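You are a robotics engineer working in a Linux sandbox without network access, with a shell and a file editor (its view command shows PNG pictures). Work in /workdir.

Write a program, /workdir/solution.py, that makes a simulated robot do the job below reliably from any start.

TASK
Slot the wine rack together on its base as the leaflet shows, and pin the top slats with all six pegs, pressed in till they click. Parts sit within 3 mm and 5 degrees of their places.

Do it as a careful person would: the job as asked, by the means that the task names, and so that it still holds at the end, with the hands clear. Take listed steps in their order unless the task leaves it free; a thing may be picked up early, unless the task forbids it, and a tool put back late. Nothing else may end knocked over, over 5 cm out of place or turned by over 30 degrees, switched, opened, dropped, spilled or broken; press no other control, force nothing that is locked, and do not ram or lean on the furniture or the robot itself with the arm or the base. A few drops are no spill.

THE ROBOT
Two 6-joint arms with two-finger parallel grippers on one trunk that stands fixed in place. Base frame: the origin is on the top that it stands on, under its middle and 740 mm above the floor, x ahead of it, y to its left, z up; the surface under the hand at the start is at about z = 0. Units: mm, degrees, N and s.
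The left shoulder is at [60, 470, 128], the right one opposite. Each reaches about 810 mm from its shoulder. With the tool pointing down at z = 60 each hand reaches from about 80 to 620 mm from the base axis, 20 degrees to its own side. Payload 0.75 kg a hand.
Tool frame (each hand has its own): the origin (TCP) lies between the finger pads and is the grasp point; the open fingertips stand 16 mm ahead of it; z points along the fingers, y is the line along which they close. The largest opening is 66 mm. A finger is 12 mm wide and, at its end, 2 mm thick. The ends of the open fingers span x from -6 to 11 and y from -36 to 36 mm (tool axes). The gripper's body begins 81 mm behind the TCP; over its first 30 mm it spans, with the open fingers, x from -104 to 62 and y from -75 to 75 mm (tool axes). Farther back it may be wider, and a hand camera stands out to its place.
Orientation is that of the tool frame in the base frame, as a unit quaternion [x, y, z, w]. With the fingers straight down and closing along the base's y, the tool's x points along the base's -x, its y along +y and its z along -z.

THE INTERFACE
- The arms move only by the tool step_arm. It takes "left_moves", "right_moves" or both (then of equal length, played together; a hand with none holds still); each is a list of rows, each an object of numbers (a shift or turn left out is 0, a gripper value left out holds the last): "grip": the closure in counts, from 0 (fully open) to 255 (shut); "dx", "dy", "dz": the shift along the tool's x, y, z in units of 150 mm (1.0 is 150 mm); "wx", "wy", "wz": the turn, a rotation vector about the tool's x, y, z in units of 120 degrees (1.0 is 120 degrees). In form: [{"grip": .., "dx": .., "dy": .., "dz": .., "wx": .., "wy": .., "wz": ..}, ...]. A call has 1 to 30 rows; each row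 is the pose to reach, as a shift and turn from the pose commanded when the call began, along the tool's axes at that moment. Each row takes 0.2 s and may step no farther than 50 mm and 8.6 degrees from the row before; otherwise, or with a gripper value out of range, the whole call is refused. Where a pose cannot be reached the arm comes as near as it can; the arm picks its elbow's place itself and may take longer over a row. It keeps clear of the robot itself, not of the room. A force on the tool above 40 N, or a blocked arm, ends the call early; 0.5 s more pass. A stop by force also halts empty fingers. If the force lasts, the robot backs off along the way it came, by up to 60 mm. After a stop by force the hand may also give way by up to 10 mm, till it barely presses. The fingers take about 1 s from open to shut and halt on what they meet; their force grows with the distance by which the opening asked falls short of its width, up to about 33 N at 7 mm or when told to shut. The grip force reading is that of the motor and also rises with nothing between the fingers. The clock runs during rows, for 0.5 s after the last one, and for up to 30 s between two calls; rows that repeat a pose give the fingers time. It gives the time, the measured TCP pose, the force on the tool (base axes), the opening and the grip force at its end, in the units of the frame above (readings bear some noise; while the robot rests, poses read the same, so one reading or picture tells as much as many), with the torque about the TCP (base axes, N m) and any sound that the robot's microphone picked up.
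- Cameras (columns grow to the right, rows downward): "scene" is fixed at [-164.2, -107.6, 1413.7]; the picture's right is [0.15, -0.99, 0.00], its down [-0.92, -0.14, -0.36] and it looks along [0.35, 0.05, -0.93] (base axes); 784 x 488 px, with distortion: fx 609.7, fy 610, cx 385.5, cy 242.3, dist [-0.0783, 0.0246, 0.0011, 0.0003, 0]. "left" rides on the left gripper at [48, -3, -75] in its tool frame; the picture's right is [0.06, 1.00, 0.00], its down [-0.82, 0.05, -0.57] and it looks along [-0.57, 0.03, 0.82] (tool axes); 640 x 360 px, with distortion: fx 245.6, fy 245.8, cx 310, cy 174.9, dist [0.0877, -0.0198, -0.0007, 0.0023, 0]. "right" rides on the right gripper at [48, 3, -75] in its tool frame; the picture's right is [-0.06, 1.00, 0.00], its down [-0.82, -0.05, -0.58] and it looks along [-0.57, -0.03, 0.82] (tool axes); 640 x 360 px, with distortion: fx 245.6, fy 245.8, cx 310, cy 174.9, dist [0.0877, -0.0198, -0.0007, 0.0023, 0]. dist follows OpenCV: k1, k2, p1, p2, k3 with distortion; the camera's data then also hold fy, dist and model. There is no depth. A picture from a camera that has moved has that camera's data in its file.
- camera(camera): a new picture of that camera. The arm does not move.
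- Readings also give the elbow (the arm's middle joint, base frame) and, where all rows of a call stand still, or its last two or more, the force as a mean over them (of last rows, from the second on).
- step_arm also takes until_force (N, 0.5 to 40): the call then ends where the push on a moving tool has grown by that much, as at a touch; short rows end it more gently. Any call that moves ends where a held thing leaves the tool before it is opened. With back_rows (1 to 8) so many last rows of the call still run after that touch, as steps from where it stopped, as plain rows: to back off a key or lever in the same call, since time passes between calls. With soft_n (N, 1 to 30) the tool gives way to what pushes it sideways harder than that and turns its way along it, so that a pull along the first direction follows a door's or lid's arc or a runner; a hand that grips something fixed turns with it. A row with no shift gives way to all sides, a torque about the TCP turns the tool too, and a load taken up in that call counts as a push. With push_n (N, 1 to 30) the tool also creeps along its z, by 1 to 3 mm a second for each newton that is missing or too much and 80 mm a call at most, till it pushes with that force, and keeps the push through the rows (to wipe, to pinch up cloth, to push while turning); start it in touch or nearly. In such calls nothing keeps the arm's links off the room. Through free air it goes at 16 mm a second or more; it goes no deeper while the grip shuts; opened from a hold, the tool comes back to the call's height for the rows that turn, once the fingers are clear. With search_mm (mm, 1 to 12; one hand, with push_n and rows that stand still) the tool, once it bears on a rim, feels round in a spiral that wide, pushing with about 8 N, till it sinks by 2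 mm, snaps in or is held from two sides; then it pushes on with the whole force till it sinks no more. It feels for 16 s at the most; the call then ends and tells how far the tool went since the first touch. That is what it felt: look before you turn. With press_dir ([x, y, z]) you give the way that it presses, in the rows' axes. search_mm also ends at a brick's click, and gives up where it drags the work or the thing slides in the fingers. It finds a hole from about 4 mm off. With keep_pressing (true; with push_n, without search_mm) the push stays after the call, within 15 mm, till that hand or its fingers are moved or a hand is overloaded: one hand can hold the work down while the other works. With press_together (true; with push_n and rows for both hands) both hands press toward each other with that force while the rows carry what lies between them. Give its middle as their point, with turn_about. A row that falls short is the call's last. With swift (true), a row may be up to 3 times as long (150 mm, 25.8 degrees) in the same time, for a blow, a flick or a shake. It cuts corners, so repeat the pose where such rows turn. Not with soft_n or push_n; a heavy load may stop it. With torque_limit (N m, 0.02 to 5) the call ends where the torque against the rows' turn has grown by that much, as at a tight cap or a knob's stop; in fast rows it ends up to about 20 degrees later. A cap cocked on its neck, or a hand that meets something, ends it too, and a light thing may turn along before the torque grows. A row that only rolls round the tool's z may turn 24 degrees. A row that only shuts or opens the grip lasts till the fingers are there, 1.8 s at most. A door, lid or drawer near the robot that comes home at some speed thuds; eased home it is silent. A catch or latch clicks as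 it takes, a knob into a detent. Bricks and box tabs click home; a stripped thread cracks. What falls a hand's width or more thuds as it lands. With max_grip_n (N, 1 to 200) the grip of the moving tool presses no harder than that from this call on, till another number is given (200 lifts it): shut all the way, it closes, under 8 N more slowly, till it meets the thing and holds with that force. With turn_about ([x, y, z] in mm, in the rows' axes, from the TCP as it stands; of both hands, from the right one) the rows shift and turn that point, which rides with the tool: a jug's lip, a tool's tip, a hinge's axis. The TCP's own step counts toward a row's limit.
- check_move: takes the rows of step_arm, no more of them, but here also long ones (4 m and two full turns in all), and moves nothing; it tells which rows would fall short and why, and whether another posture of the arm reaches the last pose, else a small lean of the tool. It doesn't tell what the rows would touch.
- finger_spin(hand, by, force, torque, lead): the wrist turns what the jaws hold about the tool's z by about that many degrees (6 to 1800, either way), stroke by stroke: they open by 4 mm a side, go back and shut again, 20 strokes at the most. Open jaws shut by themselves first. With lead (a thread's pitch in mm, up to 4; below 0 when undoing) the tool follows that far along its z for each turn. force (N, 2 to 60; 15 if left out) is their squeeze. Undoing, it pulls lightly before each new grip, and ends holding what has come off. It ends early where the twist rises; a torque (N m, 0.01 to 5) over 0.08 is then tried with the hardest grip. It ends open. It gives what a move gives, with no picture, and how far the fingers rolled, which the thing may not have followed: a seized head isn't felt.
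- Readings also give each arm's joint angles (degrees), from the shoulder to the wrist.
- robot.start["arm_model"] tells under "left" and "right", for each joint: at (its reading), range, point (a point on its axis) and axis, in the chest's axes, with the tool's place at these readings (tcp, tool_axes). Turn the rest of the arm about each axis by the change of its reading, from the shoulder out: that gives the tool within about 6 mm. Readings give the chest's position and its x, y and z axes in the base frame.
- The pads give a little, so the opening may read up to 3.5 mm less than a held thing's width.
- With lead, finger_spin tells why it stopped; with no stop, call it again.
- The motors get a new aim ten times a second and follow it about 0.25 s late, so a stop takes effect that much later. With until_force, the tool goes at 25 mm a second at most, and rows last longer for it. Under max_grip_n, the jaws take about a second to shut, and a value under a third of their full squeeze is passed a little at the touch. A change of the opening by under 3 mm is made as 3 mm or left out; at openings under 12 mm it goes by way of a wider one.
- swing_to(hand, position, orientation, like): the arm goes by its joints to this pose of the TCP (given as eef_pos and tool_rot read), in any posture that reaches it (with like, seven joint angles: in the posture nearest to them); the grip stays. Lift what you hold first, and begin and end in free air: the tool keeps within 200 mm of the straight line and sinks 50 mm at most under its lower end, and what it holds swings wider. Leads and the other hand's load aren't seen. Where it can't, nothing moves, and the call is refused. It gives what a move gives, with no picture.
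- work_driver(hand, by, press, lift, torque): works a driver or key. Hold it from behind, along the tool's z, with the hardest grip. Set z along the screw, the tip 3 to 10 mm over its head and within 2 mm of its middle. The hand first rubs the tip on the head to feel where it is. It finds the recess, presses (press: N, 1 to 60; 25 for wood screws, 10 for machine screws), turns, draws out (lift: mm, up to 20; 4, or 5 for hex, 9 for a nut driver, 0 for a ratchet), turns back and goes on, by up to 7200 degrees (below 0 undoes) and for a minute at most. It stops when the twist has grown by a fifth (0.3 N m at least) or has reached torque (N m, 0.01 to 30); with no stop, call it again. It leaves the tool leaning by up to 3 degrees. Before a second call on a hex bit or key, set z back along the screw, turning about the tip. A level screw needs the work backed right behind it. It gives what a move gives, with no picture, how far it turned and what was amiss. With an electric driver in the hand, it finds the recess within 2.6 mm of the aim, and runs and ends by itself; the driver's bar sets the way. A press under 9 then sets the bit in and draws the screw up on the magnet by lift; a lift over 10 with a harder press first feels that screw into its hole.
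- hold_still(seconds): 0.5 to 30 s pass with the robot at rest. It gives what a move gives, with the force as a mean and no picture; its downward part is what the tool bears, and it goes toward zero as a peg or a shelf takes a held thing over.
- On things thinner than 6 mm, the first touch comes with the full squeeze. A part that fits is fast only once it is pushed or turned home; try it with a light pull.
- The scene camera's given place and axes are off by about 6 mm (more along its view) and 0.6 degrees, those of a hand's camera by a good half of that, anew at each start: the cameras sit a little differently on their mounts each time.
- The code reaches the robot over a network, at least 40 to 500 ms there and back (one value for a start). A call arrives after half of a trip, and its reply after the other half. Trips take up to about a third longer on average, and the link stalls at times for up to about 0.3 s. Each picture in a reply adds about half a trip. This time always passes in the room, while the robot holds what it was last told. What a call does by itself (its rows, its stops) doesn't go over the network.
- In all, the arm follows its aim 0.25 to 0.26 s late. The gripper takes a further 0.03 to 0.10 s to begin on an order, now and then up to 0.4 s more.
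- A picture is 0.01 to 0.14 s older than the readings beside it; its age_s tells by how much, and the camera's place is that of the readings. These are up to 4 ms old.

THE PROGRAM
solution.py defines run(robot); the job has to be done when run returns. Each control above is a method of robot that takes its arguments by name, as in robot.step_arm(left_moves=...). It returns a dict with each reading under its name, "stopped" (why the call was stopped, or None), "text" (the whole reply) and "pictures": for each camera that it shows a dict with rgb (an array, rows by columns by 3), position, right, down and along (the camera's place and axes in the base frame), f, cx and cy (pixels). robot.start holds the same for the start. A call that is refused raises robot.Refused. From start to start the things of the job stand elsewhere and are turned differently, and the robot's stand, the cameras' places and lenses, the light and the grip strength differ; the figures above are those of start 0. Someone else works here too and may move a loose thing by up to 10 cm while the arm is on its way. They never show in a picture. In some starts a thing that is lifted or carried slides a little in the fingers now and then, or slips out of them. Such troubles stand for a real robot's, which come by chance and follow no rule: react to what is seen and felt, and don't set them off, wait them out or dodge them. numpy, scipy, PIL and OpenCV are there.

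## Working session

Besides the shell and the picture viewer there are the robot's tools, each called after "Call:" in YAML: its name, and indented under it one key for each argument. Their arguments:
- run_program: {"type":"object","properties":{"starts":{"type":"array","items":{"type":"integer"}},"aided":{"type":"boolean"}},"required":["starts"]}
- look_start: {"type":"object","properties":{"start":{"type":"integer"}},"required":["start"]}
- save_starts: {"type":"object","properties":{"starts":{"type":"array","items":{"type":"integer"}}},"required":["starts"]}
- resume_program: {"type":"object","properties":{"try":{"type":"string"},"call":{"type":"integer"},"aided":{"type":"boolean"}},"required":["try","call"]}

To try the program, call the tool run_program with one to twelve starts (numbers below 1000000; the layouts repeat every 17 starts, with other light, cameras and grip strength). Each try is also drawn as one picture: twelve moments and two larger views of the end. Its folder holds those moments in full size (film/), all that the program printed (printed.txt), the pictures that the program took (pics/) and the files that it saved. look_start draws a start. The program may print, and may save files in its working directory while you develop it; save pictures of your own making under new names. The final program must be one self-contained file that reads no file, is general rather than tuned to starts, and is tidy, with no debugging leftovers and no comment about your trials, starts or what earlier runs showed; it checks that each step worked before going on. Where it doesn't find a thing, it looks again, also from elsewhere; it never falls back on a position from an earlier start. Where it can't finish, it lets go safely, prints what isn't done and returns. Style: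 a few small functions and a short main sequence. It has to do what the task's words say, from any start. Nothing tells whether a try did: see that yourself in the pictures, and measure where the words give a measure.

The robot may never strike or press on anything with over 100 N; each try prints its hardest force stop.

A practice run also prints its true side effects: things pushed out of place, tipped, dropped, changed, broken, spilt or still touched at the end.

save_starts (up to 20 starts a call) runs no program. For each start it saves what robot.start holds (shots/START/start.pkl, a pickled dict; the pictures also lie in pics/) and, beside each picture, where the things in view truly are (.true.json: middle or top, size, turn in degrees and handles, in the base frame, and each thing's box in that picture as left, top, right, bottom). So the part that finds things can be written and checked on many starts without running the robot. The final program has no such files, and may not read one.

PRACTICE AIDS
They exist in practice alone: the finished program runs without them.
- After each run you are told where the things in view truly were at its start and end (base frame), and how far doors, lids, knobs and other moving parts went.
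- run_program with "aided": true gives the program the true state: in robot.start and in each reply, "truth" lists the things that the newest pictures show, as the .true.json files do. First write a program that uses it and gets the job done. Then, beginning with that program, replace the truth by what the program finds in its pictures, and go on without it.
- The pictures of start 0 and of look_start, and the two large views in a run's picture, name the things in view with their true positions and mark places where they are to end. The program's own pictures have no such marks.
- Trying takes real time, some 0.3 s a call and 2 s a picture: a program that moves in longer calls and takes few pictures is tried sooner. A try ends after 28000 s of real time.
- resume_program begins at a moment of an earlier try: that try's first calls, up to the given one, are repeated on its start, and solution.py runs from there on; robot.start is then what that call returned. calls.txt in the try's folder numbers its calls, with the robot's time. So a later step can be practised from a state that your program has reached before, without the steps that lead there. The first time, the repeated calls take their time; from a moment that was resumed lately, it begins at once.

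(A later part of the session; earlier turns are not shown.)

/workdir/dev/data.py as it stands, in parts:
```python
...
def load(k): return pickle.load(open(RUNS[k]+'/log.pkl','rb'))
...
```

```bash
cd /workdir; cat src/h_robot.py src/i_job.py; cat dev/hooks.py dev/footer.py build.py
```

```text
# ---------------------------------------------------------------- moving and looking

def efforts(postures):
    """For each step of a path, the share of the longest row that it takes."""
    T = chain(postures)[5]
    steps = untwist(inverse(T[:-1]) @ T[1:])
    return np.maximum(norm(steps[:, :3]) / 49, norm(steps[:, 3:]) / 8.4)


def resample(values, marks, wanted):
    return np.array([np.interp(wanted, marks, column) for column in values.T]).T


def spread_rows(paths, pace):
    """Equally many postures along each path, closer together at both ends."""
    paths = [np.vstack([between(a, b, 4.0) for a, b in zip(path, path[1:])]) for path in paths]
    marks = [np.r_[0, np.cumsum(efforts(path) + 1e-6)] for path in paths]
    counts = np.arange(1, int(max(mark[-1] for mark in marks) / pace) + 4)
    progress = np.cumsum(np.minimum(np.minimum(counts, counts[::-1]), 3))
    return [resample(path, mark, mark[-1] * progress / progress[-1]) for path, mark in zip(paths, marks)]


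class Rig:
    """The robot, driven by the true geometry that the scene holds."""

    def __init__(self, robot):
        self.robot, self.scene, self.last_sight = robot, Scene(robot.start), {}
        self.arms = self.scene.arms

    def call(self, control, **arguments):
        try:
            reply = getattr(self.robot, control)(**arguments)
        except self.robot.Refused as refusal:
            raise Trouble(str(refusal))
        for arm in self.arms:
            arm.read(reply)
            if arm.load and arm.load.T is not None:
                arm.load.T = arm.pose() @ arm.grip
        return reply

    def swing(self, arm, command):
        """Goes to a posture by its joints; this also makes sure of what the arm is commanded to."""
        T = arm.as_read(command)
        self.call('swing_to', hand=arm.name, position=T[:3, 3].tolist(),
                  orientation=Rotation.from_matrix(T[:3, :3]).as_quat().tolist())
        arm.command = command

    def play(self, commands, **limits):
        """Sends joint commands as rows; gives the last reply."""
        paths = {arm: np.vstack([arm.command, rows]) for arm, rows in commands.items()}
        pieces = np.ceil(np.max([efforts(path) for path in paths.values()], 0) + 1e-6).astype(int)
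        wanted = np.concatenate([k + np.arange(1, n + 1) / n for k, n in enumerate(pieces)])
        for chunk in np.array_split(wanted, 1 + len(wanted) // 25):
            moves = {}
            for arm, path in paths.items():
                rows = resample(path, np.arange(len(path)), chunk)
                steps = untwist(inverse(arm.as_read(arm.command)) @ arm.as_read(rows)) / np.repeat([150, 120], 3)
                moves[arm.name + '_moves'] = [dict(zip(('dx', 'dy', 'dz', 'wx', 'wy', 'wz'), s)) for s in steps.tolist()]
                arm.command = rows[-1]
            reply = self.call('step_arm', **moves, **limits)
            if reply['stopped']:
                for arm in paths:
                    arm.command = arm.q + lag(arm.q, 0)
                raise Trouble('stopped: %s' % reply['stopped'])
        return reply

    def glide(self, paths, pace=0.7, free=True):
        """Takes arms along paths of postures. What is left over in free air is made up for from then on."""
        rows = spread_rows([np.vstack([arm.q, path]) for arm, path in paths.items()], pace)
        reply = self.play({arm: arm.commands_for(postures) for arm, postures in zip(paths, rows)})
        for arm, postures in zip(paths, rows):
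            arm.bias = np.clip(0.85 * arm.bias + 0.4 * free * np.abs(arm.ways) * (arm.q - postures[-1]), -0.4, 0.4)
        return reply

    def travel(self, arm, posture):
        scene = self.scene
        self.glide({arm: route(arm, posture, scene.room(arm, scene.solids(), scene.other(arm).q))[1:]})

    def park(self, arm):
        if np.abs(arm.q - arm.parked()).max() > 3:
            self.travel(arm, arm.parked())

    def straight(self, arm, T, pace=0.2, free=True):
        here = arm.pose()
        path = arm.solve(here @ twist(np.linspace(0, 1, 7)[1:, None] * untwist(inverse(here) @ T)))
        if np.isnan(path).any():
            raise NoWay('out of reach of the %s arm' % arm.name)
        return self.glide({arm: path}, pace, free)

    def settle(self, arm, T, within=0.7, free=True):
        """Brings the tool to T as exactly as the joints allow; height and turn matter less."""
        for _ in range(5):
            here = arm.pose()
            error = np.r_[here[:3, 3] - T[:3, 3], untwist(inverse(T) @ here)[3:]]
            if norm(error * [1, 1, 0.4, 0.6, 0.6, 0.6]) < within:
                break
            self.straight(arm, T, free=free)

    def bear_down(self, arm, T, force):
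        """Makes the fingertips, at T, push straight down with this force."""
        q = arm.solve(T)
        rest, strain = arm.commands_for(q[None])[0], joint_torques(q, HAND + 16, [0, 0, -force]) / STIFFNESS
        return self.play({arm: np.linspace(arm.command, rest + strain, 4)[1:]})

    def open_to(self, arm, width):
        if abs(width - arm.width) > 1.5 or not width:
            counts = round(float(np.clip((OPEN - width) / 0.26, 0, 255))) if width else 255
            self.call('step_arm', **{arm.name + '_moves': [{'grip': counts}]})

    def pictures(self, *owners):
        sights = []
        for owner in owners:
            picture = self.call_camera(owner.name)
            sights.append(Sight(owner, picture, self.arms))
            self.last_sight[owner] = sights[-1]
            if self.scene.table_colour:
                sights[-1].classify(self.scene.table_colour[owner])
        return sights

    def call_camera(self, name):
        return self.robot.camera(camera=name)['pictures'][name]

    def look(self, *owners, doubtful=()):
        """Brings the scene up to date with new pictures."""
        traces = self.scene.follow(self.pictures(*owners), doubtful)
        for arm in self.arms:
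            if arm.load and arm.load.T is not None:
                arm.grip = inverse(arm.pose()) @ arm.load.T
        return traces

    def watch(self, arm, point, distance, part=None, keep_out=()):
        """Brings this arm's camera to where it has a good view of the point, or of the part there."""
        scene, other = self.scene, self.scene.other(arm)
        heading, lean, far, spin = combinations(np.arange(0, 360, 15.0), (25, 40, 52, 64, 76), (1, 1.25, 1.6), (0, 180))
        eyes = pointing(*point, heading, lean, spin) @ shift(0, 0, -distance * far) @ turn('y', 18)
        q = arm.solve(eyes @ shift(*-arm.mount[:3, 3]))
        able = np.flatnonzero(np.minimum(q - LOWEST, HIGHEST - q).min(1) > 4)
        room = scene.room(arm, scene.solids() + list(keep_out) + (other.load.solids() if other.load else []), other.q)
        able = able[room.gaps(bodies(arm, q[able], OPEN), 30.0) >= 30]
        crossing = norm(np.cross(unit(eyes[:, :3, 3] - point), unit(other.camera(other.q)[0][:3, 3] - point)))
        worth = (0.4 + crossing) / far * np.sin(np.radians(lean)) ** 0.3 - norm((q - arm.q) * LEVERS) / 5000
        able = able[np.argsort(-worth[able])][:24]
        if part:
            worth[able] *= [self.view_of(part, arm, q[k]) * far[k] + 1 for k in able]
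        self.open_to(arm, OPEN)
        for k in able[np.argsort(-worth[able])][:4]:
            try:
                return self.glide({arm: route(arm, q[k], room)[1:]})
            except NoWay:
                continue

    def view_of(self, part, arm, q):
        """How much of the part's edges the arm's camera would see from this posture."""
        sight = copy.copy(self.last_sight[arm])
        sight.q, sight.postures = q, [(a, q if a is arm else a.q) for a in self.arms]
        sight.nudge(np.zeros(6))
        return agreement(self.scene.traces([sight], [part]))[1]


# ---------------------------------------------------------------- the steps of the job

# Places to look from, for the left arm: x, y, z, heading, lean and spin. The right arm mirrors them.
SURVEY = [(300, 260, 310, -40, 5, 0), (300, 210, 310, -50, 5, 0), (360, 290, 300, -90, 20, 0),
          (440, 230, 290, -10, 25, 0), (340, 340, 310, 0, 3, 0), (190, 250, 310, 0, -3, 0), (230, 220, 290, -140, 10, 0),
          (310, 420, 310, -90, 0, 0), (330, 450, 300, 70, 5, 0), (400, 300, 280, -25, 15, 172)]


def survey_posture(arm, place):
    return unchain(inverse(arm.shoulder) @ pointing(*np.multiply(place, [1, arm.side, 1, arm.side, 1, arm.side])))


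def survey(rig):
    """Looks over the table from many sides, learns the arms' true geometry and finds the parts."""
    scene = rig.scene
    sights = rig.pictures(scene.overview, *rig.arms)
    for arm in rig.arms:
        rig.swing(arm, survey_posture(arm, SURVEY[0]))
    for k, place in enumerate(SURVEY[1:]):
        rig.glide({arm: survey_posture(arm, place) for arm in rig.arms})
        sights += rig.pictures(*rig.arms, *[scene.overview] * (k in (4, 7)))
    rig.glide({arm: arm.parked() for arm in rig.arms})
    scene.learn_colours(sights)
    scene.find_base(sights)
    if scene.base.T is None:
        raise Trouble('the base was not found')
    scene.find(sights)
    scene.recalibrate_overview(sights)


def find_missing(rig):
    """Looks for missing parts, from ever more sides."""
    scene, sights = rig.scene, []
    for point in [None, (350, 250), (350, -250), (520, -50), (170, 0), (250, 480), (300, -480)]:
        if len(scene.known()) == len(scene.parts):
            return
        for arm in rig.arms:
            rig.park(arm)
        if point:
            for arm in rig.arms:
                rig.watch(arm, np.r_[point, 20], 330)
        sights = sights[-9:] + rig.pictures(scene.overview, *rig.arms)
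        scene.find(sights)


def holding(arm):
    thickness = HOLDS[arm.load.kind].thickness
    return arm.load.T is not None and (arm.width > 3 if arm.load.kind is PEG else -5 < arm.width - thickness < 2)


def check_hold(arm):
    if not holding(arm):
        raise Trouble('the %s is not in the hand' % arm.load.kind.name)


def fetch(rig, plan):
    """Takes the part and lifts it."""
    scene, arm, part = rig.scene, plan.arm, plan.part
    rig.park(scene.other(arm))
    rig.open_to(arm, plan.opening)
    rig.travel(arm, arm.solve(backed_off(part.T @ plan.tool)))
    known, before = len(scene.known()), part.middle()
    scene.slide([part], 1.0)
    rig.look(arm, scene.overview)
    if len(scene.known()) < known or norm(part.middle() - before) > 8:
        raise Trouble('something has been moved')
    rig.settle(arm, backed_off(part.T @ plan.tool), 2.0)
    rig.straight(arm, shift(0, 0, 0.5) @ part.T @ plan.tool, free=False)
    rig.settle(arm, part.T @ plan.tool, 1.2, free=False)
    rig.open_to(arm, 0)
    arm.load, arm.grip, part.slot = part, inverse(arm.pose()) @ part.T, None
    arm.grip[1, 3] -= apply(arm.grip, plan.tool[:3, 3])[1]
    check_hold(arm)
    rig.straight(arm, lifted(arm.pose()))
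    check_hold(arm)


def look_at_load(rig, arm, *owners, doubt=1.0):
    """Measures how the part sits in the fingers."""
    turning = 4.0 if arm.load.kind is PEG else 1.0
    rig.scene.belief.loosen([arm.load], doubt * np.array([1.5, 0.6, 1.5, 0.5 * turning, 1.5 * turning, 0.5 * turning]),
                            arm.pose())
    rig.look(arm, *owners, doubtful=[arm.load] * (doubt > 0.5))
    check_hold(arm)


def let_go(rig, arm, opening):
    rig.open_to(arm, opening)
    arm.load = None
    rig.straight(arm, backed_off(arm.pose()))


def put_down(rig, plan):
    """Sets the held part on the table."""
    scene, arm, part = rig.scene, plan.arm, plan.part
    rig.travel(arm, arm.solve(lifted(plan.goal @ inverse(arm.grip))))
    if part.kind is not PEG:
        look_at_load(rig, arm)
    check_hold(arm)
    tool = plan.goal @ inverse(arm.grip)
    rig.settle(arm, shift(0, 0, 6) @ tool, 1.5)
    rig.straight(arm, shift(0, 0, -0.7) @ tool, 0.06, free=False)
    let_go(rig, arm, plan.opening)
    scene.set_down(part, plan.goal, 4.0 if part.kind is PEG else 2.0)
    rig.look(arm, doubtful=[part])


def seat(rig, plan):
    """Lowers the held part into its slot while both cameras watch, and lets go once it is in."""
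    scene, arm, part = rig.scene, plan.arm, plan.part
    other, in_slot = scene.other(arm), inverse(scene.base.T @ plan.slot) @ plan.goal
    entry = 17.0 if part.kind is PEG else 12.0

    def tool(height):
        return shift(0, 0, height) @ fitted_slot(scene, part.kind, plan.slot) @ in_slot @ inverse(arm.grip)

    rig.travel(arm, arm.solve(tool(30)))
    check_hold(arm)
    rig.watch(other, part.middle() - [0, 0, 20], 150 if part.kind is PEG else 240, part,
              arm.solids(arm.solve(tool(0))) + arm.solids(arm.solve(backed_off(tool(0)))))
    for _ in range(3):
        look_at_load(rig, arm, other)
        rig.settle(arm, tool(entry + 4), 1.5)
        look_at_load(rig, arm, other, doubt=0.3)
        rig.settle(arm, tool(entry))
        rig.straight(arm, tool(-1.5), 0.06, free=False)
        look_at_load(rig, arm, other)
        if misfit(scene, part, plan.slot)[2] < (PEG_PROUD + 6 if part.kind is PEG else 2):
            break
        rig.straight(arm, shift(0, 0, 20) @ arm.pose())
    else:
        raise Trouble('the %s does not go in' % part.kind.name)
    part.slot = plan.slot
    let_go(rig, arm, HOLDS[part.kind].thickness + 8)
    scene.belief.loosen([part], np.array([1, 1, 1.5, 1, 1, 0.5]), part.T)
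    rig.look(arm, other)
    if part.T is None:
        raise Trouble('the %s is gone' % part.kind.name)
    if part.kind is PEG:
        press(rig, part)
    else:
        part.home = bool(np.all(misfit(scene, part, plan.slot) < (3, 3, 2)))


def press(rig, peg):
    """Pushes a peg that stands in its hole down with the shut fingertips till it clicks."""
    scene = rig.scene
    arm, way = plan_press(scene, peg)
    other = scene.other(arm)

    def tool(height):
        return shift(*apply(peg.T, PEG_TOP) + [0, 0, height]) @ way

    rig.park(other)
    rig.open_to(arm, 0)
    rig.travel(arm, arm.solve(tool(25)))
    rig.watch(other, peg.middle(), 150, peg, arm.solids(arm.solve(tool(-10))))
    rig.look(other)
    rig.settle(arm, tool(4), 1.0)
    rig.straight(arm, tool(-0.5), 0.06, free=False)
    T = arm.pose()
    for force in (0, 5, 10, 15, 20, 24, 28):
        T[2, 3] = arm.pose()[2, 3] - 1
        scene.belief.loosen([peg], np.array([0.5, 0.5, 3, 1, 1, 0]), peg.T)
        rig.look(other, doubtful=[peg])
        reply = rig.bear_down(arm, T, force)
        log('   press', force, arm.pose()[:3, 3] - tool(0)[:3, 3], np.array(reply[arm.name + '_force']))
        if 'click' in reply['text']:
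            log(reply['text'], [k for k in reply])
            break
    rig.straight(arm, tool(25))
    scene.belief.loosen([peg], np.array([0.5, 0.5, 5, 1, 1, 0]), peg.T)
    rig.look(other, doubtful=[peg])
    peg.home = True


def recover(rig):
    """Gets both hands empty and into free air."""
    for arm in rig.arms:
        if arm.load and not holding(arm):
            arm.load.T, arm.load = None, None
        if arm.load:
            raise Trouble('still holding')


def carry_out(rig, plan):
    try:
        fetch(rig, plan)
        (put_down if plan.slot is None else seat)(rig, plan)
    except Trouble as trouble:
        print('Trying again:', trouble)
        recover(rig)
    find_missing(rig)


def clear_the_way(rig):
    """Moves the parts that the growing rack would hide."""
    for part in rig.scene.loose():
        plan = part.T is not None and plan_clearing(rig.scene, part)
        if plan:
            carry_out(rig, plan)


def fill(rig, kind, slots):
    """Puts a part of this kind into each of the slots."""
    scene = rig.scene
    for _ in range(3 * len(slots) + 4):
        free = [slot for slot in slots if not any(part.home and part.slot is slot for part in scene.parts)]
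        parts = [part for part in scene.loose() if part.kind is kind]
        plan = free and parts and plan_carry(scene, parts, free)
        if not plan:
            break
        carry_out(rig, plan)
    if free:
        raise Trouble('%d of the places for a %s could not be filled' % (len(free), kind.name))


def run(robot):
    rig = Rig(robot)
    try:
        survey(rig)
        find_missing(rig)
        for kind, slots in STAGES:
            if kind is not PEG:
                clear_the_way(rig)
            fill(rig, kind, slots)
    except Trouble as trouble:
        print('Not done:', trouble)
    for arm in rig.arms:
        rig.park(arm)
"""Development logging round the real program."""
import os,sys,time,pickle,json,traceback,copyreg
import numpy as np,cv2
np.set_printoptions(precision=1,suppress=True,linewidth=200)
def install(G):
    cfg=json.load(open('/workdir/dev/cfg.json'))
    st=dict(calls=0,clock=0,looks=0,rig=None);f=[None];data=[]
    def log(*a):
        if f[0] is None: f[0]=open('log.txt','a')
        print('[%d %.0fs]'%(st['calls'],st['clock']),*a,file=f[0],flush=True)
    G['log']=log;G['ST']=st
    Rig,Scene=G['Rig'],G['Scene'];inverse,untwist,agreement,apply=G['inverse'],G['untwist'],G['agreement'],G['apply']
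    def name(p): return '%s%d'%(p.kind.name[0],st['rig'].scene.parts.index(p))
    def wrap(owner,key,before=None,after=None):
        d=owner if isinstance(owner,dict) else None
        orig=d[key] if d else getattr(owner,key)
        def w(*a,**k):
            m=before(*a,**k) if before else None
            r=orig(*a,**k)
            if after: after(r,m,*a,**k)
            return r
        if d: d[key]=w
        else: setattr(owner,key,w)
    class Proxy:
        def __init__(s,robot): s.r=robot;s.start=robot.start;s.Refused=robot.Refused
        def __getattr__(s,n):
            def w(**k):
                try: r=getattr(s.r,n)(**k)
                except s.Refused as e: log('REFUSED',n,e);raise
                st['calls']+=1
                if 'clock' in r: st['clock']=r['clock']
                if r.get('stopped'): log('STOP',r['stopped'],r['text'][:400])
                extra=[l for l in r.get('text','').split('\n') if any(w in l.lower() for w in ('click','thud','sound','short','crack','heard'))]
                if extra: log('TEXT',extra)
                if r.get('truth'): st['truth']=r['truth']
                return r
            return w
    def after_call(r,m,rig,control,**k):
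        data.append(dict(n=st['calls'],control=control,moved=[a for a in k if 'moves' in a],arms=[dict(q=a.q,c=a.command,strain=a.ways,bias=a.bias,w=a.width,load=a.load and a.load.kind.name,F=r[a.name+'_force'],M=r[a.name+'_torque']) for a in rig.arms]))
    wrap(Rig,'call',None,after_call)
    def after_straight(r,m,rig,arm,T,pace=.2,free=True):
        P=arm.pose();log('  straight',arm.name[0],'d',T[:3,3]-m[:3,3],'err',P[:3,3]-T[:3,3],untwist(inverse(T)@P)[3:],'F',np.array(r[arm.name+'_force']),'' if free else 'CONTACT')
    wrap(Rig,'straight',lambda rig,arm,*a,**k:arm.pose(),after_straight)
    wrap(Rig,'travel',None,lambda r,m,rig,arm,q:log('  travel',arm.name[0],arm.pose()[:3,3],'err',arm.pose()[:3,3]-arm.frames(q)[5][:3,3]))
    wrap(Rig,'open_to',None,lambda r,m,rig,arm,w:log('  grip',arm.name[0],w,'->',arm.width))
    def draw(s,traces):
        im=np.clip(s.image,0,255).astype(np.uint8)[...,::-1];im=cv2.resize(im,None,fx=2,fy=2,interpolation=cv2.INTER_CUBIC)
        for t in traces:
            if t.sight is s and t.part.T is not None:
                t.place();e,c=t.match(1)
                for u,a,b in zip(t.at,e,c): cv2.circle(im,tuple(np.round(u*2+.5).astype(int)),1,(0,255,0) if abs(a)<1 and b>.15 else (255,0,0),-1)
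        return im
    def before_look(rig,*o,**k): return {p:p.T for p in rig.scene.known()},[a.grip for a in rig.arms]
    def after_look(tr,m,rig,*o,**k):
        S=rig.scene;out=[]
        for p,T in m[0].items():
            sh,am=agreement(tr,p)
            if p.T is None: out.append('%s LOST(%.2f/%d)'%(name(p),sh,am));continue
            d=p.middle()-apply(T,p.kind.middle)
            if np.abs(d).max()>.8 or (sh<.5 and am>25) or any(a.load is p for a in rig.arms): out.append('%s %s %.2f/%d'%(name(p),d,sh,am))
        for a,g in zip(rig.arms,m[1]):
            if a.load and a.load.T is not None: out.append('inhand %s'%untwist(a.grip@st['plan'].tool))
        p=st.get('plan')
        if p and p.slot is not None and p.part.T is not None:
            ft=apply(inverse(G['fitted_slot'](S,p.part.kind,p.slot))@p.part.T,G['FEET'][p.part.kind]);ft=ft[np.argsort(ft[:,0])]-G['FEET'][p.part.kind]
            if np.abs(ft).max()<50: out.append('feet %s'%ft.ravel())
        sights=list(dict.fromkeys(t.sight for t in tr))
        log('  look',' '.join('%s:%.2f'%(s.owner.name[0],agreement([t for t in tr if t.sight is s])[0]) for s in sights),'|',' ; '.join(out))
        os.makedirs('ov',exist_ok=True)
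        if cfg.get('overlays',True):
            for s in sights: cv2.imwrite('ov/%04d_%s.jpg'%(st['calls'],s.owner.name),draw(s,tr),[cv2.IMWRITE_JPEG_QUALITY,85])
    wrap(Rig,'look',before_look,after_look)
    wrap(Rig,'watch',None,lambda r,m,rig,arm,*a,**k:log('  watch',arm.name[0],arm.pose()[:3,3],'NONE' if r is None else ''))
    wrap(Scene,'chase',lambda S,p,s:log('  chase',name(p)))
    wrap(Scene,'find',lambda S,s:[p for p in S.parts if p.T is None],lambda r,m,S,s:log('find',' '.join('%s%s'%(name(p),'?' if p.T is None else p.middle()[:2].round().astype(int)) for p in m)))
    KINDS={k.name:k for k in G.values() if isinstance(k,G['Kind'])};SLOTS=[T for _,s in G['STAGES'] for T in s]
    def snapshot(rig):
        S=rig.scene;os.makedirs('snap',exist_ok=True)
        plain=lambda o:{k:v for k,v in vars(o).items() if isinstance(v,(np.ndarray,float,int,bool,str,type(None)))}
        pickle.dump(dict(parts=[dict(plain(p),kind=p.kind.name,slot=None if p.slot is None else [k for k,T in enumerate(SLOTS) if T is p.slot][0]) for p in S.parts],
            arms=[plain(a) for a in S.arms],overview=S.overview.T,P=S.belief.P,colours=[S.table_colour[o] for o in (*S.arms,S.overview)],start=st['start']),open('snap/%04d.pkl'%st['calls'],'wb'))
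    def reload(path,robot):
        d=pickle.load(open(path,'rb'));st['start']=robot.start=d['start'];rig=Rig(robot);S=rig.scene
        for p,v in zip(S.parts,d['parts']): vars(p).update(v,kind=KINDS[v['kind']],slot=None if v['slot'] is None else SLOTS[v['slot']])
        for a,v in zip(S.arms,d['arms']): vars(a).update(v)
        S.overview.T,S.belief.P=d['overview'],d['P'];S.table_colour=dict(zip((*S.arms,S.overview),d['colours']));st['calls']=int(path[-8:-4])
        return rig
    G['reload_snapshot']=reload
    def before_carry(rig,p):
        st['plan']=p;snapshot(rig)
        log('CARRY',p.arm.name,name(p.part),p.part.middle(),'->',apply(p.goal,p.part.kind.middle),'relay' if p.slot is None else 'slot','cost %.1f'%p.cost,'lean %.0f/%.0f'%tuple(np.degrees(np.arccos(-(T@p.tool)[2,2])) for T in (p.part.T,p.goal)),'at',p.tool[:3,3],'cpu %.0f'%time.process_time())
        if cfg.get('stop_at')==p.part.kind.name and p.slot is not None: raise KeyboardInterrupt
    def after_carry(r,m,rig,p):
        st['plan']=None;st['n']=st.get('n',0)+1
        if st['n']>=cfg.get('carries',999): snapshot(rig);raise KeyboardInterrupt
    wrap(G,'carry_out',before_carry,after_carry)
    def prn(*a,**k): log('PRINT',*a);print('[%d]'%st['calls'],*[str(x)[:110] for x in a])
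    G['print']=prn
    main=G['run']
    def run(robot):
        robot=Proxy(robot)
        if cfg.get('resume'):
            rig=reload(cfg['resume'],robot);G['Rig']=lambda r:rig;st['rig']=rig
            G['survey']=lambda rig:rig.pictures(*rig.arms)
        else:
            st['start']={k:v for k,v in robot.start.items() if k!='pictures'};st['start']['pictures']={c:{k:v for k,v in p.items() if k!='rgb'} for c,p in robot.start['pictures'].items()}
            wrap(Rig,'__init__',lambda rig,r:st.update(rig=rig))
        try:
            if cfg.get('script'): exec(open(cfg['script']).read(),dict(G,rig=st['rig'],robot=robot,snapshot=snapshot))
            else: main(robot)
        except KeyboardInterrupt: pass
        except Exception: log(traceback.format_exc());print(traceback.format_exc()[-500:])
        finally:
            pickle.dump(data,open('data.pkl','wb'));print('calls',st['calls'],'clock',st['clock'],'cpu %.0f'%time.process_time())
            if st['rig'] and st['rig'].scene.table_colour:
                S=st['rig'].scene;print('home',' '.join(name(p) for p in S.parts if p.home))
    return run


import sys; sys.path.insert(0,'/workdir/dev')
import hooks
run=hooks.install(globals())
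import glob,sys
src=''.join(open(f).read() for f in sorted(glob.glob('/workdir/src/[a-y]_*.py'))).rstrip()+'\n'
open('/workdir/dev/rack.py','w').write(src)
if len(sys.argv)>1:
    extra=''.join(open(f).read() for f in sys.argv[1:] if f!='final')
    open('/workdir/solution.py','w').write(src+extra)
```

```bash
cd /workdir; cat runs/015_start1/log.txt | cut -c1-260; ls runs/015_start1; tail -5 runs/015_start1/calls.txt
```

```text
[409 0s] CARRY left p15 [511.6 287.2   6.3] -> [372.5  41.7 249.9] slot cost 2.6 lean 30/50 at [-6.5 -0.  42.7] cpu 12
[411 834s]   travel r [ 278.5 -440.8  312.1] err [ 1.7 -0.6  0.1]
[412 835s]   grip l 28.0 -> 28.3
[414 844s]   travel l [508.8 327.8  62.8] err [ 0.4 -0.4  1.1]
[416 844s]   look l:0.79 s:0.81 | 
[417 848s]   straight l d [  1.9 -17.9 -45.6] err [-0.1 -0.2  0.5] [ 0.3  0.  -0. ] F [ 0.8 -0.4  1.9] CONTACT
[418 849s]   grip l 0 -> 14.3
[419 851s]   straight l d [ 0.  0. 30.] err [-0.4  0.3 -1.2] [-0.1 -0.2  0. ] F [-0.7 -0.6 -2.7] 
[421 860s]   travel l [371.8  47.  303.8] err [-0.9 -0.8  0.3]
[421 860s]   grip r 66.0 -> 66.1
[423 869s]   watch r [368.8 -20.  279.2] 
[425 869s]   look l:0.80 r:0.77 | p15 [ 0.4 -0.6  0.2] 0.70/95 ; inhand [-1.5  0.4  0.7 -0.3  1.1 -0.1] ; feet [-1.9  0.6 41.7]
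[426 871s]   straight l d [ 0.5  2.4 -6.9] err [ 0.4 -0.4  0.1] [-0.1  0.2  0. ] F [ 4.  -5.2  1.7] 
[428 871s]   look l:0.76 r:0.78 | p15 [ 0.1 -0.1 -0.3] 0.58/93 ; inhand [-1.6  0.4  1.1 -0.4  1.7 -0.1] ; feet [-0.5 -0.5 34.8]
[429 874s]   straight l d [-0.5  0.8 -3.9] err [0.7 0.8 0.6] [-0.2  0.1  0. ] F [ 5.  -4.6  2.2] 
[430 876s]   straight l d [-0.7 -0.8 -0.6] err [-1.  -0.8 -1.1] [ 0.  -0.1 -0.2] F [-1.1  2.4 -1.1] 
[431 877s]   straight l d [1.  0.8 1.1] err [ 0.2  0.1 -0.6] [-0.1 -0.1  0. ] F [-3.1  2.8 -2.1] 
[432 880s]   straight l d [ -0.2  -0.1 -17.9] err [ 0.  -0.6  1.3] [-0.  -0.6  0.1] F [ 1.6 -0.1  6.1] CONTACT
[434 880s]   look l:0.81 r:0.76 | p15 [ 0.   1.2 -2.8] 0.66/56 ; inhand [ 2.4  1.2  1.   1.1 -1.4 -1.1] ; feet [ 1.  -0.4 11.1]
[435 882s]   grip l 24 -> 24.5
[436 884s]   straight l d [-0.8 29.9 35.5] err [-0.5  0.4 -0. ] [-0.1  0.1  0.1] F [ 0.9 -0.1 -2.2] 
[438 884s]   look l:0.77 r:0.77 | p15 [-0.4  1.1  1.5] 0.47/74 ; feet [ 2.7 -0.1  8.8]
[440 894s]   travel r [ 277.8 -439.2  313.1] err [0.9 1.2 0.9]
[441 895s]   grip l 0 -> 0.0
[442 899s]   travel l [367.8  45.6 303.7] err [-0.7 -0.4 -1.1]
[442 899s]   grip r 66.0 -> 66.1
[444 908s]   watch r [371.  -53.  266.4] 
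[445 908s]   look r:0.77 | p15 [ 0.1 -0.   0. ] 0.45/32 ; feet [ 2.6 -0.1  8.8]
[446 910s]   straight l d [  0.6   1.  -20. ] err [0.2 0.  0.9] [-0.2  0.1 -0.2] F [ 4.5 -6.9  3.8] 
[447 912s]   straight l d [-0.2 -0.  -5.4] err [0.1 0.2 5.1] [-0.8  0.2  0.2] F [ 4.3 -7.1  6. ] CONTACT
[448 912s]   look r:0.77 | p15 [ 0.3 -1.2  2.1] 0.71/29 ; feet [ 1.5 -0.1 10.8]
[449 914s]    press 0 [0.3 1.2 2.6] [ 3.3 -5.9  3. ]
[450 914s]   look r:0.79 | feet [ 1.8 -0.  10.7]
[451 916s]    press 5 [0.1 1.3 2. ] [-2.2  2.   3.9]
[452 916s]   look r:0.78 | feet [ 2.   0.2 10.1]
[453 918s]    press 10 [0.7 1.  0.4] [-3.4  4.6  7.3]
[454 918s]   look r:0.76 | p15 [ 0.4  1.6 -2.5] 0.66/26 ; feet [ 3.8 -0.   7.6]
[455 920s]    press 15 [-0.2  0.5  2.5] [ 4.2 -5.2 14.9]
[456 920s]   look r:0.78 | p15 [-1.  -2.4  1. ] 0.75/27 ; feet [1.2 0.7 8.6]
[457 922s] TEXT ['heard: snap']
[457 922s]    press 20 [ 1.2  1.9 -5.5] [ 0.6 -0.7 14.1]
[458 922s]   look r:0.78 | p15 [-0.2  1.1 -8.5] 0.68/19 ; feet [2.4 0.5 0.1]
[459 924s]    press 24 [-0.1  1.2  2.1] [ 8.3 -9.7 22.1]
[460 924s]   look r:0.76 | p15 [-0.5  1.6  0.3] 0.81/16 ; feet [3.1 0.6 0.4]
[461 926s]    press 28 [0.6 0.8 1.2] [-2.9  4.8 21.8]
[462 929s]   straight l d [-0.6 -0.8 23.8] err [-0.7 -0.4 -1. ] [-0.2  0.1  0.2] F [-4.7  6.8 -5.7] 
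[463 929s]   look r:0.78 | feet [2.7 0.3 0.7]
[463 929s] CARRY left p16 [227.  102.4   6.3] -> [315.7  40.4 249.9] slot cost 2.6 lean 30/50 at [-6.5 -0.  42.7] cpu 15
[465 938s]   travel r [ 277.2 -440.4  310.9] err [ 0.3 -0.  -1.1]
[466 939s]   grip l 28.0 -> 28.0
[467 944s]   travel l [186.6  96.2  62.9] err [ 0.5 -2.1  1.2]
[469 944s]   look l:0.68 s:0.82 | 
[470 946s]   straight l d [-0.8  1.8 -1. ] err [ 0.  -1.2 -0.8] [ 0.  -0.2  0.1] F [-0.1 -4.9 -1. ] 
[471 948s]   straight l d [ 18.9   3.  -43.6] err [-0.4 -0.4 -0.8] [ 0.1  0.2 -0.1] F [-0.1 -1.7  1.5] CONTACT
[472 950s]   grip l 0 -> 14.3
[473 952s]   straight l d [ 0.  0. 30.] err [ 0.5  0.5 -1.6] [ 0.1  0.2 -0.1] F [ 0.9  0.4 -4.7] 
[474 957s]   travel l [315.3  45.1 305. ] err [-2.2 -0.3  0.5]
[474 957s]   grip r 66.0 -> 66.1
[476 966s]   watch r [311.2 -21.6 277.6] 
[478 966s]   look l:0.75 r:0.80 | p15 [ 0.1 -1.4  0.3] 0.69/75 ; p16 [ 0.7  0.3 -0.1] 0.55/98 ; inhand [ 2.   0.6 -0.9 -1.4 -2.7 -2.8] ; feet [ 0.5  0.8 41.9]
[479 969s]   straight l d [ 0.5 -1.  -6.8] err [-0.3  0.1  0.7] [-0.  -0.1  0. ] F [-3.4  3.6 -2.5] 
[481 969s]   look l:0.77 r:0.80 | p16 [-0.   0.2  0.1] 0.67/93 ; inhand [ 2.   0.5 -1.  -1.5 -2.6 -2.6] ; feet [ 0.2  0.4 35.8]
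[482 972s]   straight l d [ 0.4 -0.2 -4.8] err [ 0.3 -1.3  1. ] [ 0.  -0.2  0.3] F [ 0.4 -1.5  2.5] 
[483 973s]   straight l d [-0.3  1.3 -1. ] err [ 0.5 -0.2  0.6] [-0.  0.  0.] F [ 5.  -4.8  1.7] 
[484 976s]   straight l d [ -0.5   0.2 -19.1] err [-0.5  0.1  1.4] [-0.  -0.3  0.2] F [ 3.9 -5.   2.9] CONTACT
[486 976s]   look l:0.61 r:0.77 | p16 [ 0.3  1.4 -1. ] 0.76/55 ; inhand [ 2.2 -0.2 -0.5 -5.6  1.5 -6. ] ; feet [ 0.6  0.2 12.9]
[487 978s]   grip l 24 -> 24.5
[488 980s]   straight l d [ 7.2 27.1 37.6] err [-0.4  1.8 -0.6] [-0.1  0.2  0.1] F [-0.4  0.  -3.1] 
[490 980s]   look l:0.76 r:0.80 | feet [ 0.7  0.4 13.5]
[492 990s]   travel r [ 276.9 -439.2  310.7] err [ 0.   1.1 -1.4]
[493 991s]   grip l 0 -> 0.0
[495 998s]   travel l [315.8  45.2 304.2] err [-0.5  0.4 -5.4]
[495 998s]   grip r 66.0 -> 66.1
[497 1007s]   watch r [273.5  -2.4 255.7] 
[498 1007s]   look r:0.78 | p15 [-0.  0. -0.] 0.35/28 ; feet [ 0.2  0.4 13.6]
[499 1009s]   straight l d [  1.   -0.2 -15.1] err [-0.  -1.1  2.5] [0.1 0.1 0.1] F [ 3.5 -6.5  3.7] 
[500 1011s]   straight l d [ 0.   1.1 -2.5] err [ 0.7 -0.1 -0.5] [ 0.2 -0.  -0.1] F [ 3.6 -7.7  2.6] 
[501 1012s]   straight l d [-0.7  0.1 -4. ] err [-0.2 -0.1  2.1] [ 0.4 -0.  -0.2] F [ 2.2 -5.2  1.4] CONTACT
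[502 1012s]   look r:0.79 | p15 [ 0.  -0.1 -0. ] 0.30/28 ; p16 [ 0.7  0.1 -1.6] 0.76/38 ; feet [ 0.7 -0.5 12.1]
[503 1015s]    press 0 [-2.2 -1.3  3.1] [ 3.2 -6.7  3.5]
[504 1015s]   look r:0.78 | p15 [ 0. -0. -0.] 0.28/28 ; p16 [-1.  -1.   0.1] 0.80/39 ; feet [ 0.   0.2 12.2]
[505 1017s]    press 5 [-1.2  0.3  0.5] [-3.7  4.9  0. ]
[506 1017s]   look r:0.79 | p15 [-0.1 -0.1 -0. ] 0.24/28 ; p16 [ 0.7  0.9 -2. ] 0.73/36 ; feet [ 0.8 -0.4 10.2]
[507 1019s]    press 10 [-1.8  0.4  1.2] [ 2.8 -6.  10. ]
[508 1019s]   look r:0.79 | p15 [-0.1 -0.1 -0. ] 0.30/28 ; p16 [-0.2  0.7 -1.8] 0.87/32 ; feet [ 1.8 -0.6  8.4]
[509 1021s]    press 15 [-2.2 -1.5  1. ] [ 3.3 -3.2 17.7]
[510 1021s]   look r:0.77 | p15 [-0.2  0.  -0. ] 0.33/28 ; p16 [-1.  -0.7 -1. ] 0.79/33 ; feet [0.8 0.1 7.4]
[511 1023s] TEXT ['heard: snap']
[511 1023s]    press 20 [-0.7 -1.2 -6. ] [ 0.6 -1.1 18.1]
[512 1023s]   look r:0.77 | p15 [-0.1 -0.  -0. ] 0.29/28 ; p16 [ 0.2  0.6 -7.5] 0.92/19 ; feet [ 0.7 -0.3 -0.1]
[513 1025s]    press 24 [-3.1  1.   1.5] [ 4.9 -9.5 22.5]
[514 1025s]   look r:0.68 | n2 [-0.9  0.4 -0. ] 0.80/94 ; d4 [-0.9  0.4 -0. ] 0.59/94 ; p15 [-0.9  0.4 -0. ] 0.49/28 ; p16 [-1.2  1.5 -0.5] 0.83/19 ; feet [ 1.6  0.1 -0.5]
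[515 1028s]    press 28 [-1.8 -0.1  1.7] [-0.6  1.5 24.3]
[516 1029s]   straight l d [ 1.8  0.1 23.3] err [ 0.2  0.3 -1.3] [ 0.1  0.  -0.3] F [-2.8  5.6 -4.9] 
[517 1029s]   chase p15
[517 1029s]   look r:0.76 | p15 [ 7.3  3.6 -4.5] 0.21/28 ; p16 [ 2.3 -0.4  1.1] 0.77/34 ; feet [ 1.  -1.1  0.6]
calls.txt
data.pkl
film
film.png
log.txt
ov
pics
printed.txt
snap
solution.py
513 1025.4 s step_arm
514 1025.8 s camera
515 1027.5 s step_arm
516 1029.3 s step_arm
517 1029.7 s camera
```

View /workdir/runs/015_start1/film.png

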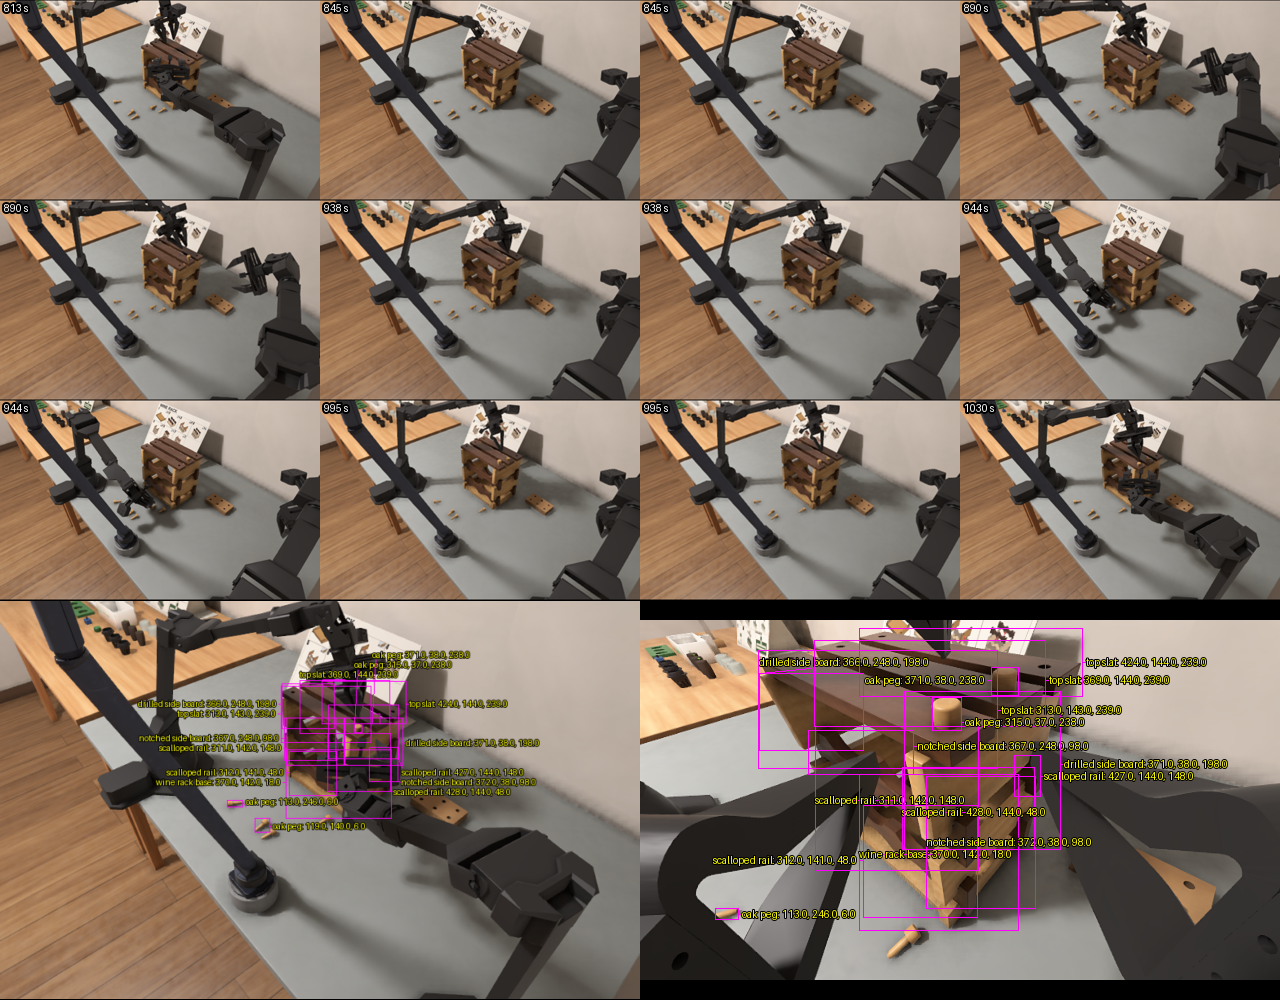

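```bash
cd /workdir; ls runs/015_start1/ov | tr '\n' ' '; cat dev/ovc.py; cat dev/mont.py; cat dev/snap.py; cat dev/sub.py
```

```text
0416_left.jpg 0416_scene.jpg 0425_left.jpg 0425_right.jpg 0428_left.jpg 0428_right.jpg 0434_left.jpg 0434_right.jpg 0438_left.jpg 0438_right.jpg 0445_right.jpg 0448_right.jpg 0450_right.jpg 0452_right.jpg 0454_right.jpg 0456_right.jpg 0458_right.jpg 0460_right.jpg 0463_right.jpg 0469_left.jpg 0469_scene.jpg 0478_left.jpg 0478_right.jpg 0481_left.jpg 0481_right.jpg 0486_left.jpg 0486_right.jpg 0490_left.jpg 0490_right.jpg 0498_right.jpg 0502_right.jpg 0504_right.jpg 0506_right.jpg 0508_right.jpg 0510_right.jpg 0512_right.jpg 0514_right.jpg 0517_right.jpg import sys,cv2,numpy as np
# ovc.py run cols x0,y0,w,h names...
run,cols=sys.argv[1],int(sys.argv[2]);x,y,w,h=map(int,sys.argv[3].split(','));ims=[]
for n in sys.argv[4:]:
    im=cv2.imread(run+'/'+n)
    k=im.shape[1]//640;im=cv2.resize(im[y*k:(y+h)*k,x*k:(x+w)*k],(1400//cols,int(1400//cols*h/w)),interpolation=cv2.INTER_CUBIC)
    cv2.putText(im,n,(5,15),0,.5,(0,255,255));ims.append(im)
while len(ims)%cols: ims.append(ims[0]*0)
cv2.imwrite('/tmp/p.png',np.vstack([np.hstack(ims[i:i+cols]) for i in range(0,len(ims),cols)]))
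import cv2,sys,numpy as np
def mont(files,out,cols=2,scale=1.0):
    ims=[]
    for f in files:
        im=cv2.imread(f)
        if im.shape[1]!=640: im=cv2.resize(im,(640,360),interpolation=cv2.INTER_AREA)
        if scale!=1: im=cv2.resize(im,None,fx=scale,fy=scale,interpolation=cv2.INTER_CUBIC if scale>1 else cv2.INTER_AREA)
        cv2.putText(im,f.split('/')[-1][:-4],(5,im.shape[0]-8),0,0.5,(0,255,255),1)
        ims.append(im)
    while len(ims)%cols: ims.append(ims[0]*0)
    cv2.imwrite(out,np.vstack([np.hstack(ims[i:i+cols]) for i in range(0,len(ims),cols)]))
if __name__=='__main__':
    mont(sys.argv[4:],sys.argv[1],int(sys.argv[2]),float(sys.argv[3]))
import pickle,sys,numpy as np
import rack
from rack import *
np.set_printoptions(precision=2,suppress=True,linewidth=200)
KINDS={k.name:k for k in vars(rack).values() if isinstance(k,Kind)};SLOTS=[T for _,s in STAGES for T in s]
def load(path):
    d=pickle.load(open(path,'rb'));S=Scene(d['start'])
    for p,v in zip(S.parts,d['parts']): vars(p).update(v,kind=KINDS[v['kind']],slot=None if v['slot'] is None else SLOTS[v['slot']])
    for a,v in zip(S.arms,d['arms']): vars(a).update(v)
    S.overview.T,S.belief.P=d['overview'],d['P'];S.table_colour=dict(zip((*S.arms,S.overview),d['colours']))
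    return S
import json,glob,os
from PIL import Image
def pic(path):
    d=json.load(open(path[:-4]+'.json'));d['rgb']=np.array(Image.open(path).convert('RGB'));return d
def hull_lines(h):
    H=ConvexHull(h.corners);out=set()
    for i,(s,nb) in enumerate(zip(H.simplices,H.neighbors)):
        for k in range(3):
            if H.equations[i,:3]@H.equations[nb[k],:3]<.999: out.add(tuple(sorted(np.delete(s,k))))
    return [h.corners[list(e)] for e in out]
def sub(f,a,b,n=1):
    f='/workdir/src/'+f if '/' not in f else f
    s=open(f).read();assert s.count(a)>=1,(f,a);assert n!=1 or s.count(a)==1,('many',f,a);open(f,'w').write(s.replace(a,b))
```

```bash
cd /workdir; python3 dev/ovc.py runs/015_start1/ov 3 220,10,240,170 0425_right.jpg 0434_right.jpg 0438_right.jpg 0448_right.jpg 0456_right.jpg 0463_right.jpg 0486_right.jpg 0502_right.jpg 0517_right.jpg
```

```text
(no output)
```

View /tmp/p.png

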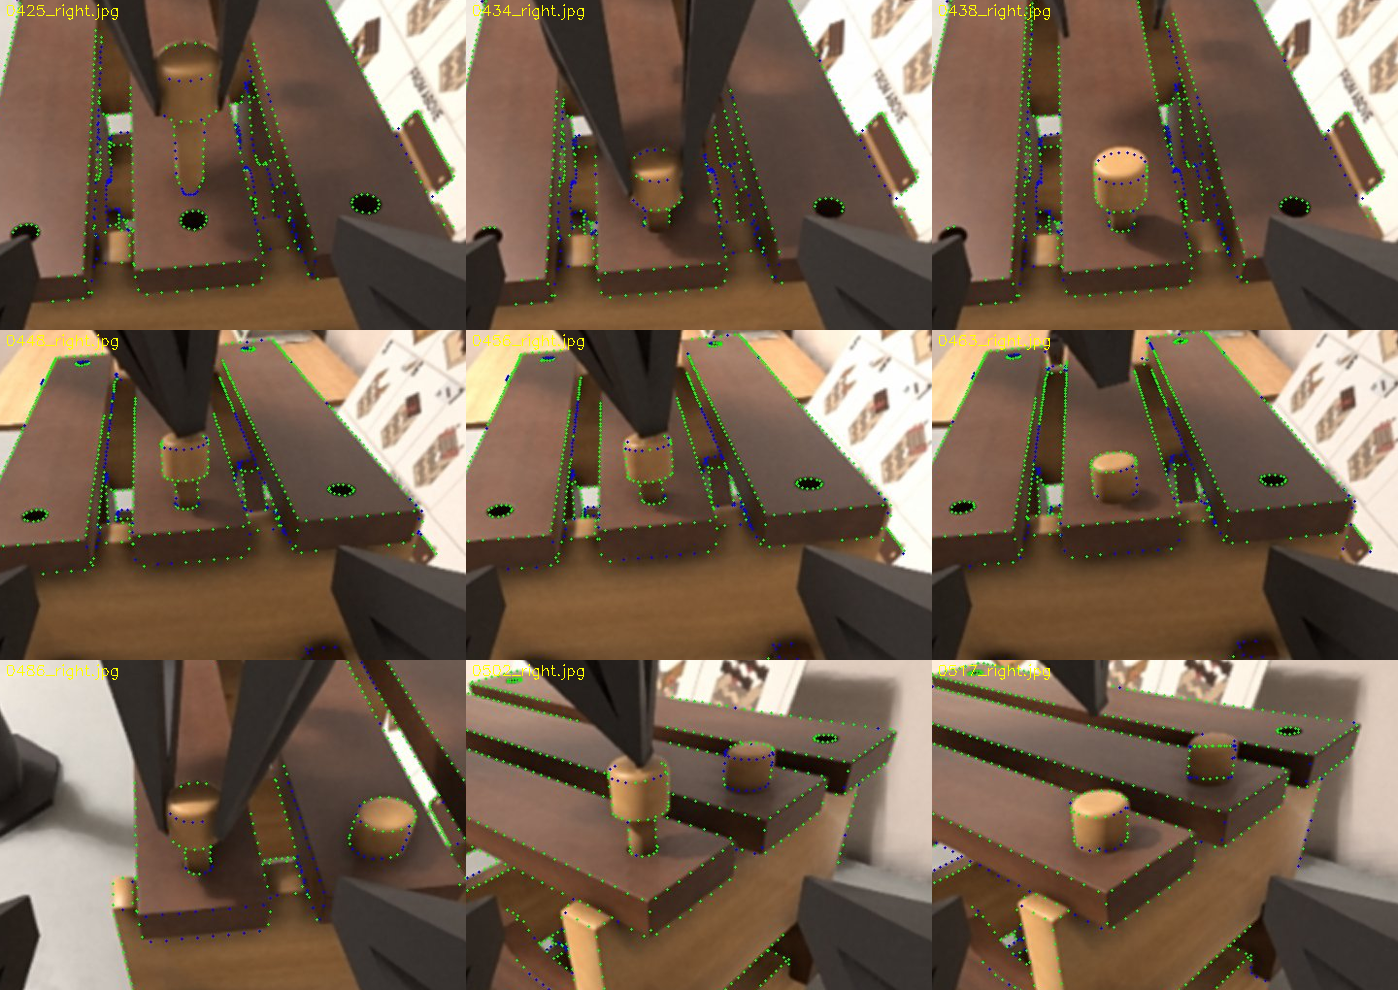

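```bash
cd /workdir; ls shots | head -30; python3 - <<'E'
import json,glob
f=sorted(glob.glob('shots/1/pics/*scene*.true.json'))[0]
d=json.load(open(f))
for t in (d if isinstance(d,list) else d.get('things',d)):
    print(t)
E
cat runs/015_start1/printed.txt | tail -30 | cut -c1-400
```

```text
0
1
10
11
12
13
14
15
16
2
3
4
5
6
7
8
9
{'name': 'wine rack base', 'centre': [370.0, 142.0, 18.0], 'size': [225.0, 170.0, 36.0], 'yaw': -88.0, 'tilt': 0, 'foot_top_z': [0.0, 36.0], 'box': [350, 170, 481, 268]}
{'name': 'scalloped rail', 'centre': [236.0, 435.0, 28.0], 'size': [250.0, 15.0, 56.0], 'yaw': -90.0, 'tilt': 0, 'foot_top_z': [0.0, 56.0], 'box': [254, 140, 321, 211]}
{'name': 'scalloped rail', 'centre': [275.0, 420.0, 28.0], 'size': [250.0, 15.0, 56.0], 'yaw': -90.0, 'tilt': 0, 'foot_top_z': [0.0, 56.0], 'box': [271, 137, 339, 206]}
{'name': 'notched side board', 'centre': [149.0, -32.0, 38.0], 'size': [170.0, 15.0, 76.0], 'yaw': -84.0, 'tilt': 0, 'foot_top_z': [0.0, 76.0], 'box': [353, 269, 431, 353]}
{'name': 'notched side board', 'centre': [237.0, -75.0, 38.0], 'size': [170.0, 15.0, 76.0], 'yaw': -79.0, 'tilt': 0, 'foot_top_z': [0.0, 76.0], 'box': [403, 261, 490, 339]}
{'name': 'scalloped rail', 'centre': [432.0, 405.0, 28.0], 'size': [250.0, 15.0, 56.0], 'yaw': 101.0, 'tilt': 0, 'foot_top_z': [0.0, 56.0], 'box': [320, 121, 403, 178]}
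{'name': 'scalloped rail', 'centre': [346.0, 416.0, 28.0], 'size': [250.0, 15.0, 56.0], 'yaw': -76.0, 'tilt': 0, 'foot_top_z': [0.0, 56.0], 'box': [288, 132, 373, 189]}
{'name': 'drilled side board', 'centre': [331.0, -76.0, 38.0], 'size': [170.0, 15.0, 76.0], 'yaw': -98.0, 'tilt': 0, 'foot_top_z': [0.0, 76.0], 'box': [447, 232, 517, 319]}
{'name': 'drilled side board', 'centre': [398.0, -96.0, 38.0], 'size': [170.0, 15.0, 76.0], 'yaw': -104.0, 'tilt': 0, 'foot_top_z': [0.0, 76.0], 'box': [479, 222, 541, 309]}
{'name': 'top slat', 'centre': [177.0, 273.0, 6.0], 'size': [250.0, 40.0, 12.0], 'yaw': -84.0, 'tilt': 0, 'foot_top_z': [0.0, 12.0], 'box': [263, 196, 354, 263]}
{'name': 'top slat', 'centre': [512.0, 491.0, 6.0], 'size': [250.0, 40.0, 12.0], 'yaw': 87.0, 'tilt': 0, 'foot_top_z': [0.0, 12.0], 'box': [331, 108, 398, 154]}
{'name': 'top slat', 'centre': [336.0, -287.0, 6.0], 'size': [250.0, 40.0, 12.0], 'yaw': 167.0, 'tilt': 0, 'foot_top_z': [0.0, 12.0], 'box': [504, 317, 632, 396]}
{'name': 'oak peg', 'centre': [245.0, 222.0, 6.0], 'size': [16.0, 16.0, 38.0], 'yaw': -153.0, 'tilt': 80, 'foot_top_z': [-6.0, 19.0], 'box': [338, 217, 351, 233]}
{'name': 'oak peg', 'centre': [628.0, 50.0, 6.0], 'size': [16.0, 16.0, 38.0], 'yaw': -124.0, 'tilt': 80, 'foot_top_z': [-6.0, 19.0]}
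{'name': 'oak peg', 'centre': [507.0, 27.0, 6.0], 'size': [16.0, 16.0, 38.0], 'yaw': 80.0, 'tilt': 80, 'foot_top_z': [-6.0, 19.0], 'box': [487, 215, 505, 223]}
{'name': 'oak peg', 'centre': [610.0, 6.0, 6.0], 'size': [16.0, 16.0, 38.0], 'yaw': -56.0, 'tilt': 80, 'foot_top_z': [-6.0, 19.0]}
calls 517 clock 1029.3 cpu 18
home n2 d3 d4 n5 r6 r7 r8 r9 s10 s11 s12 p15 p16
```

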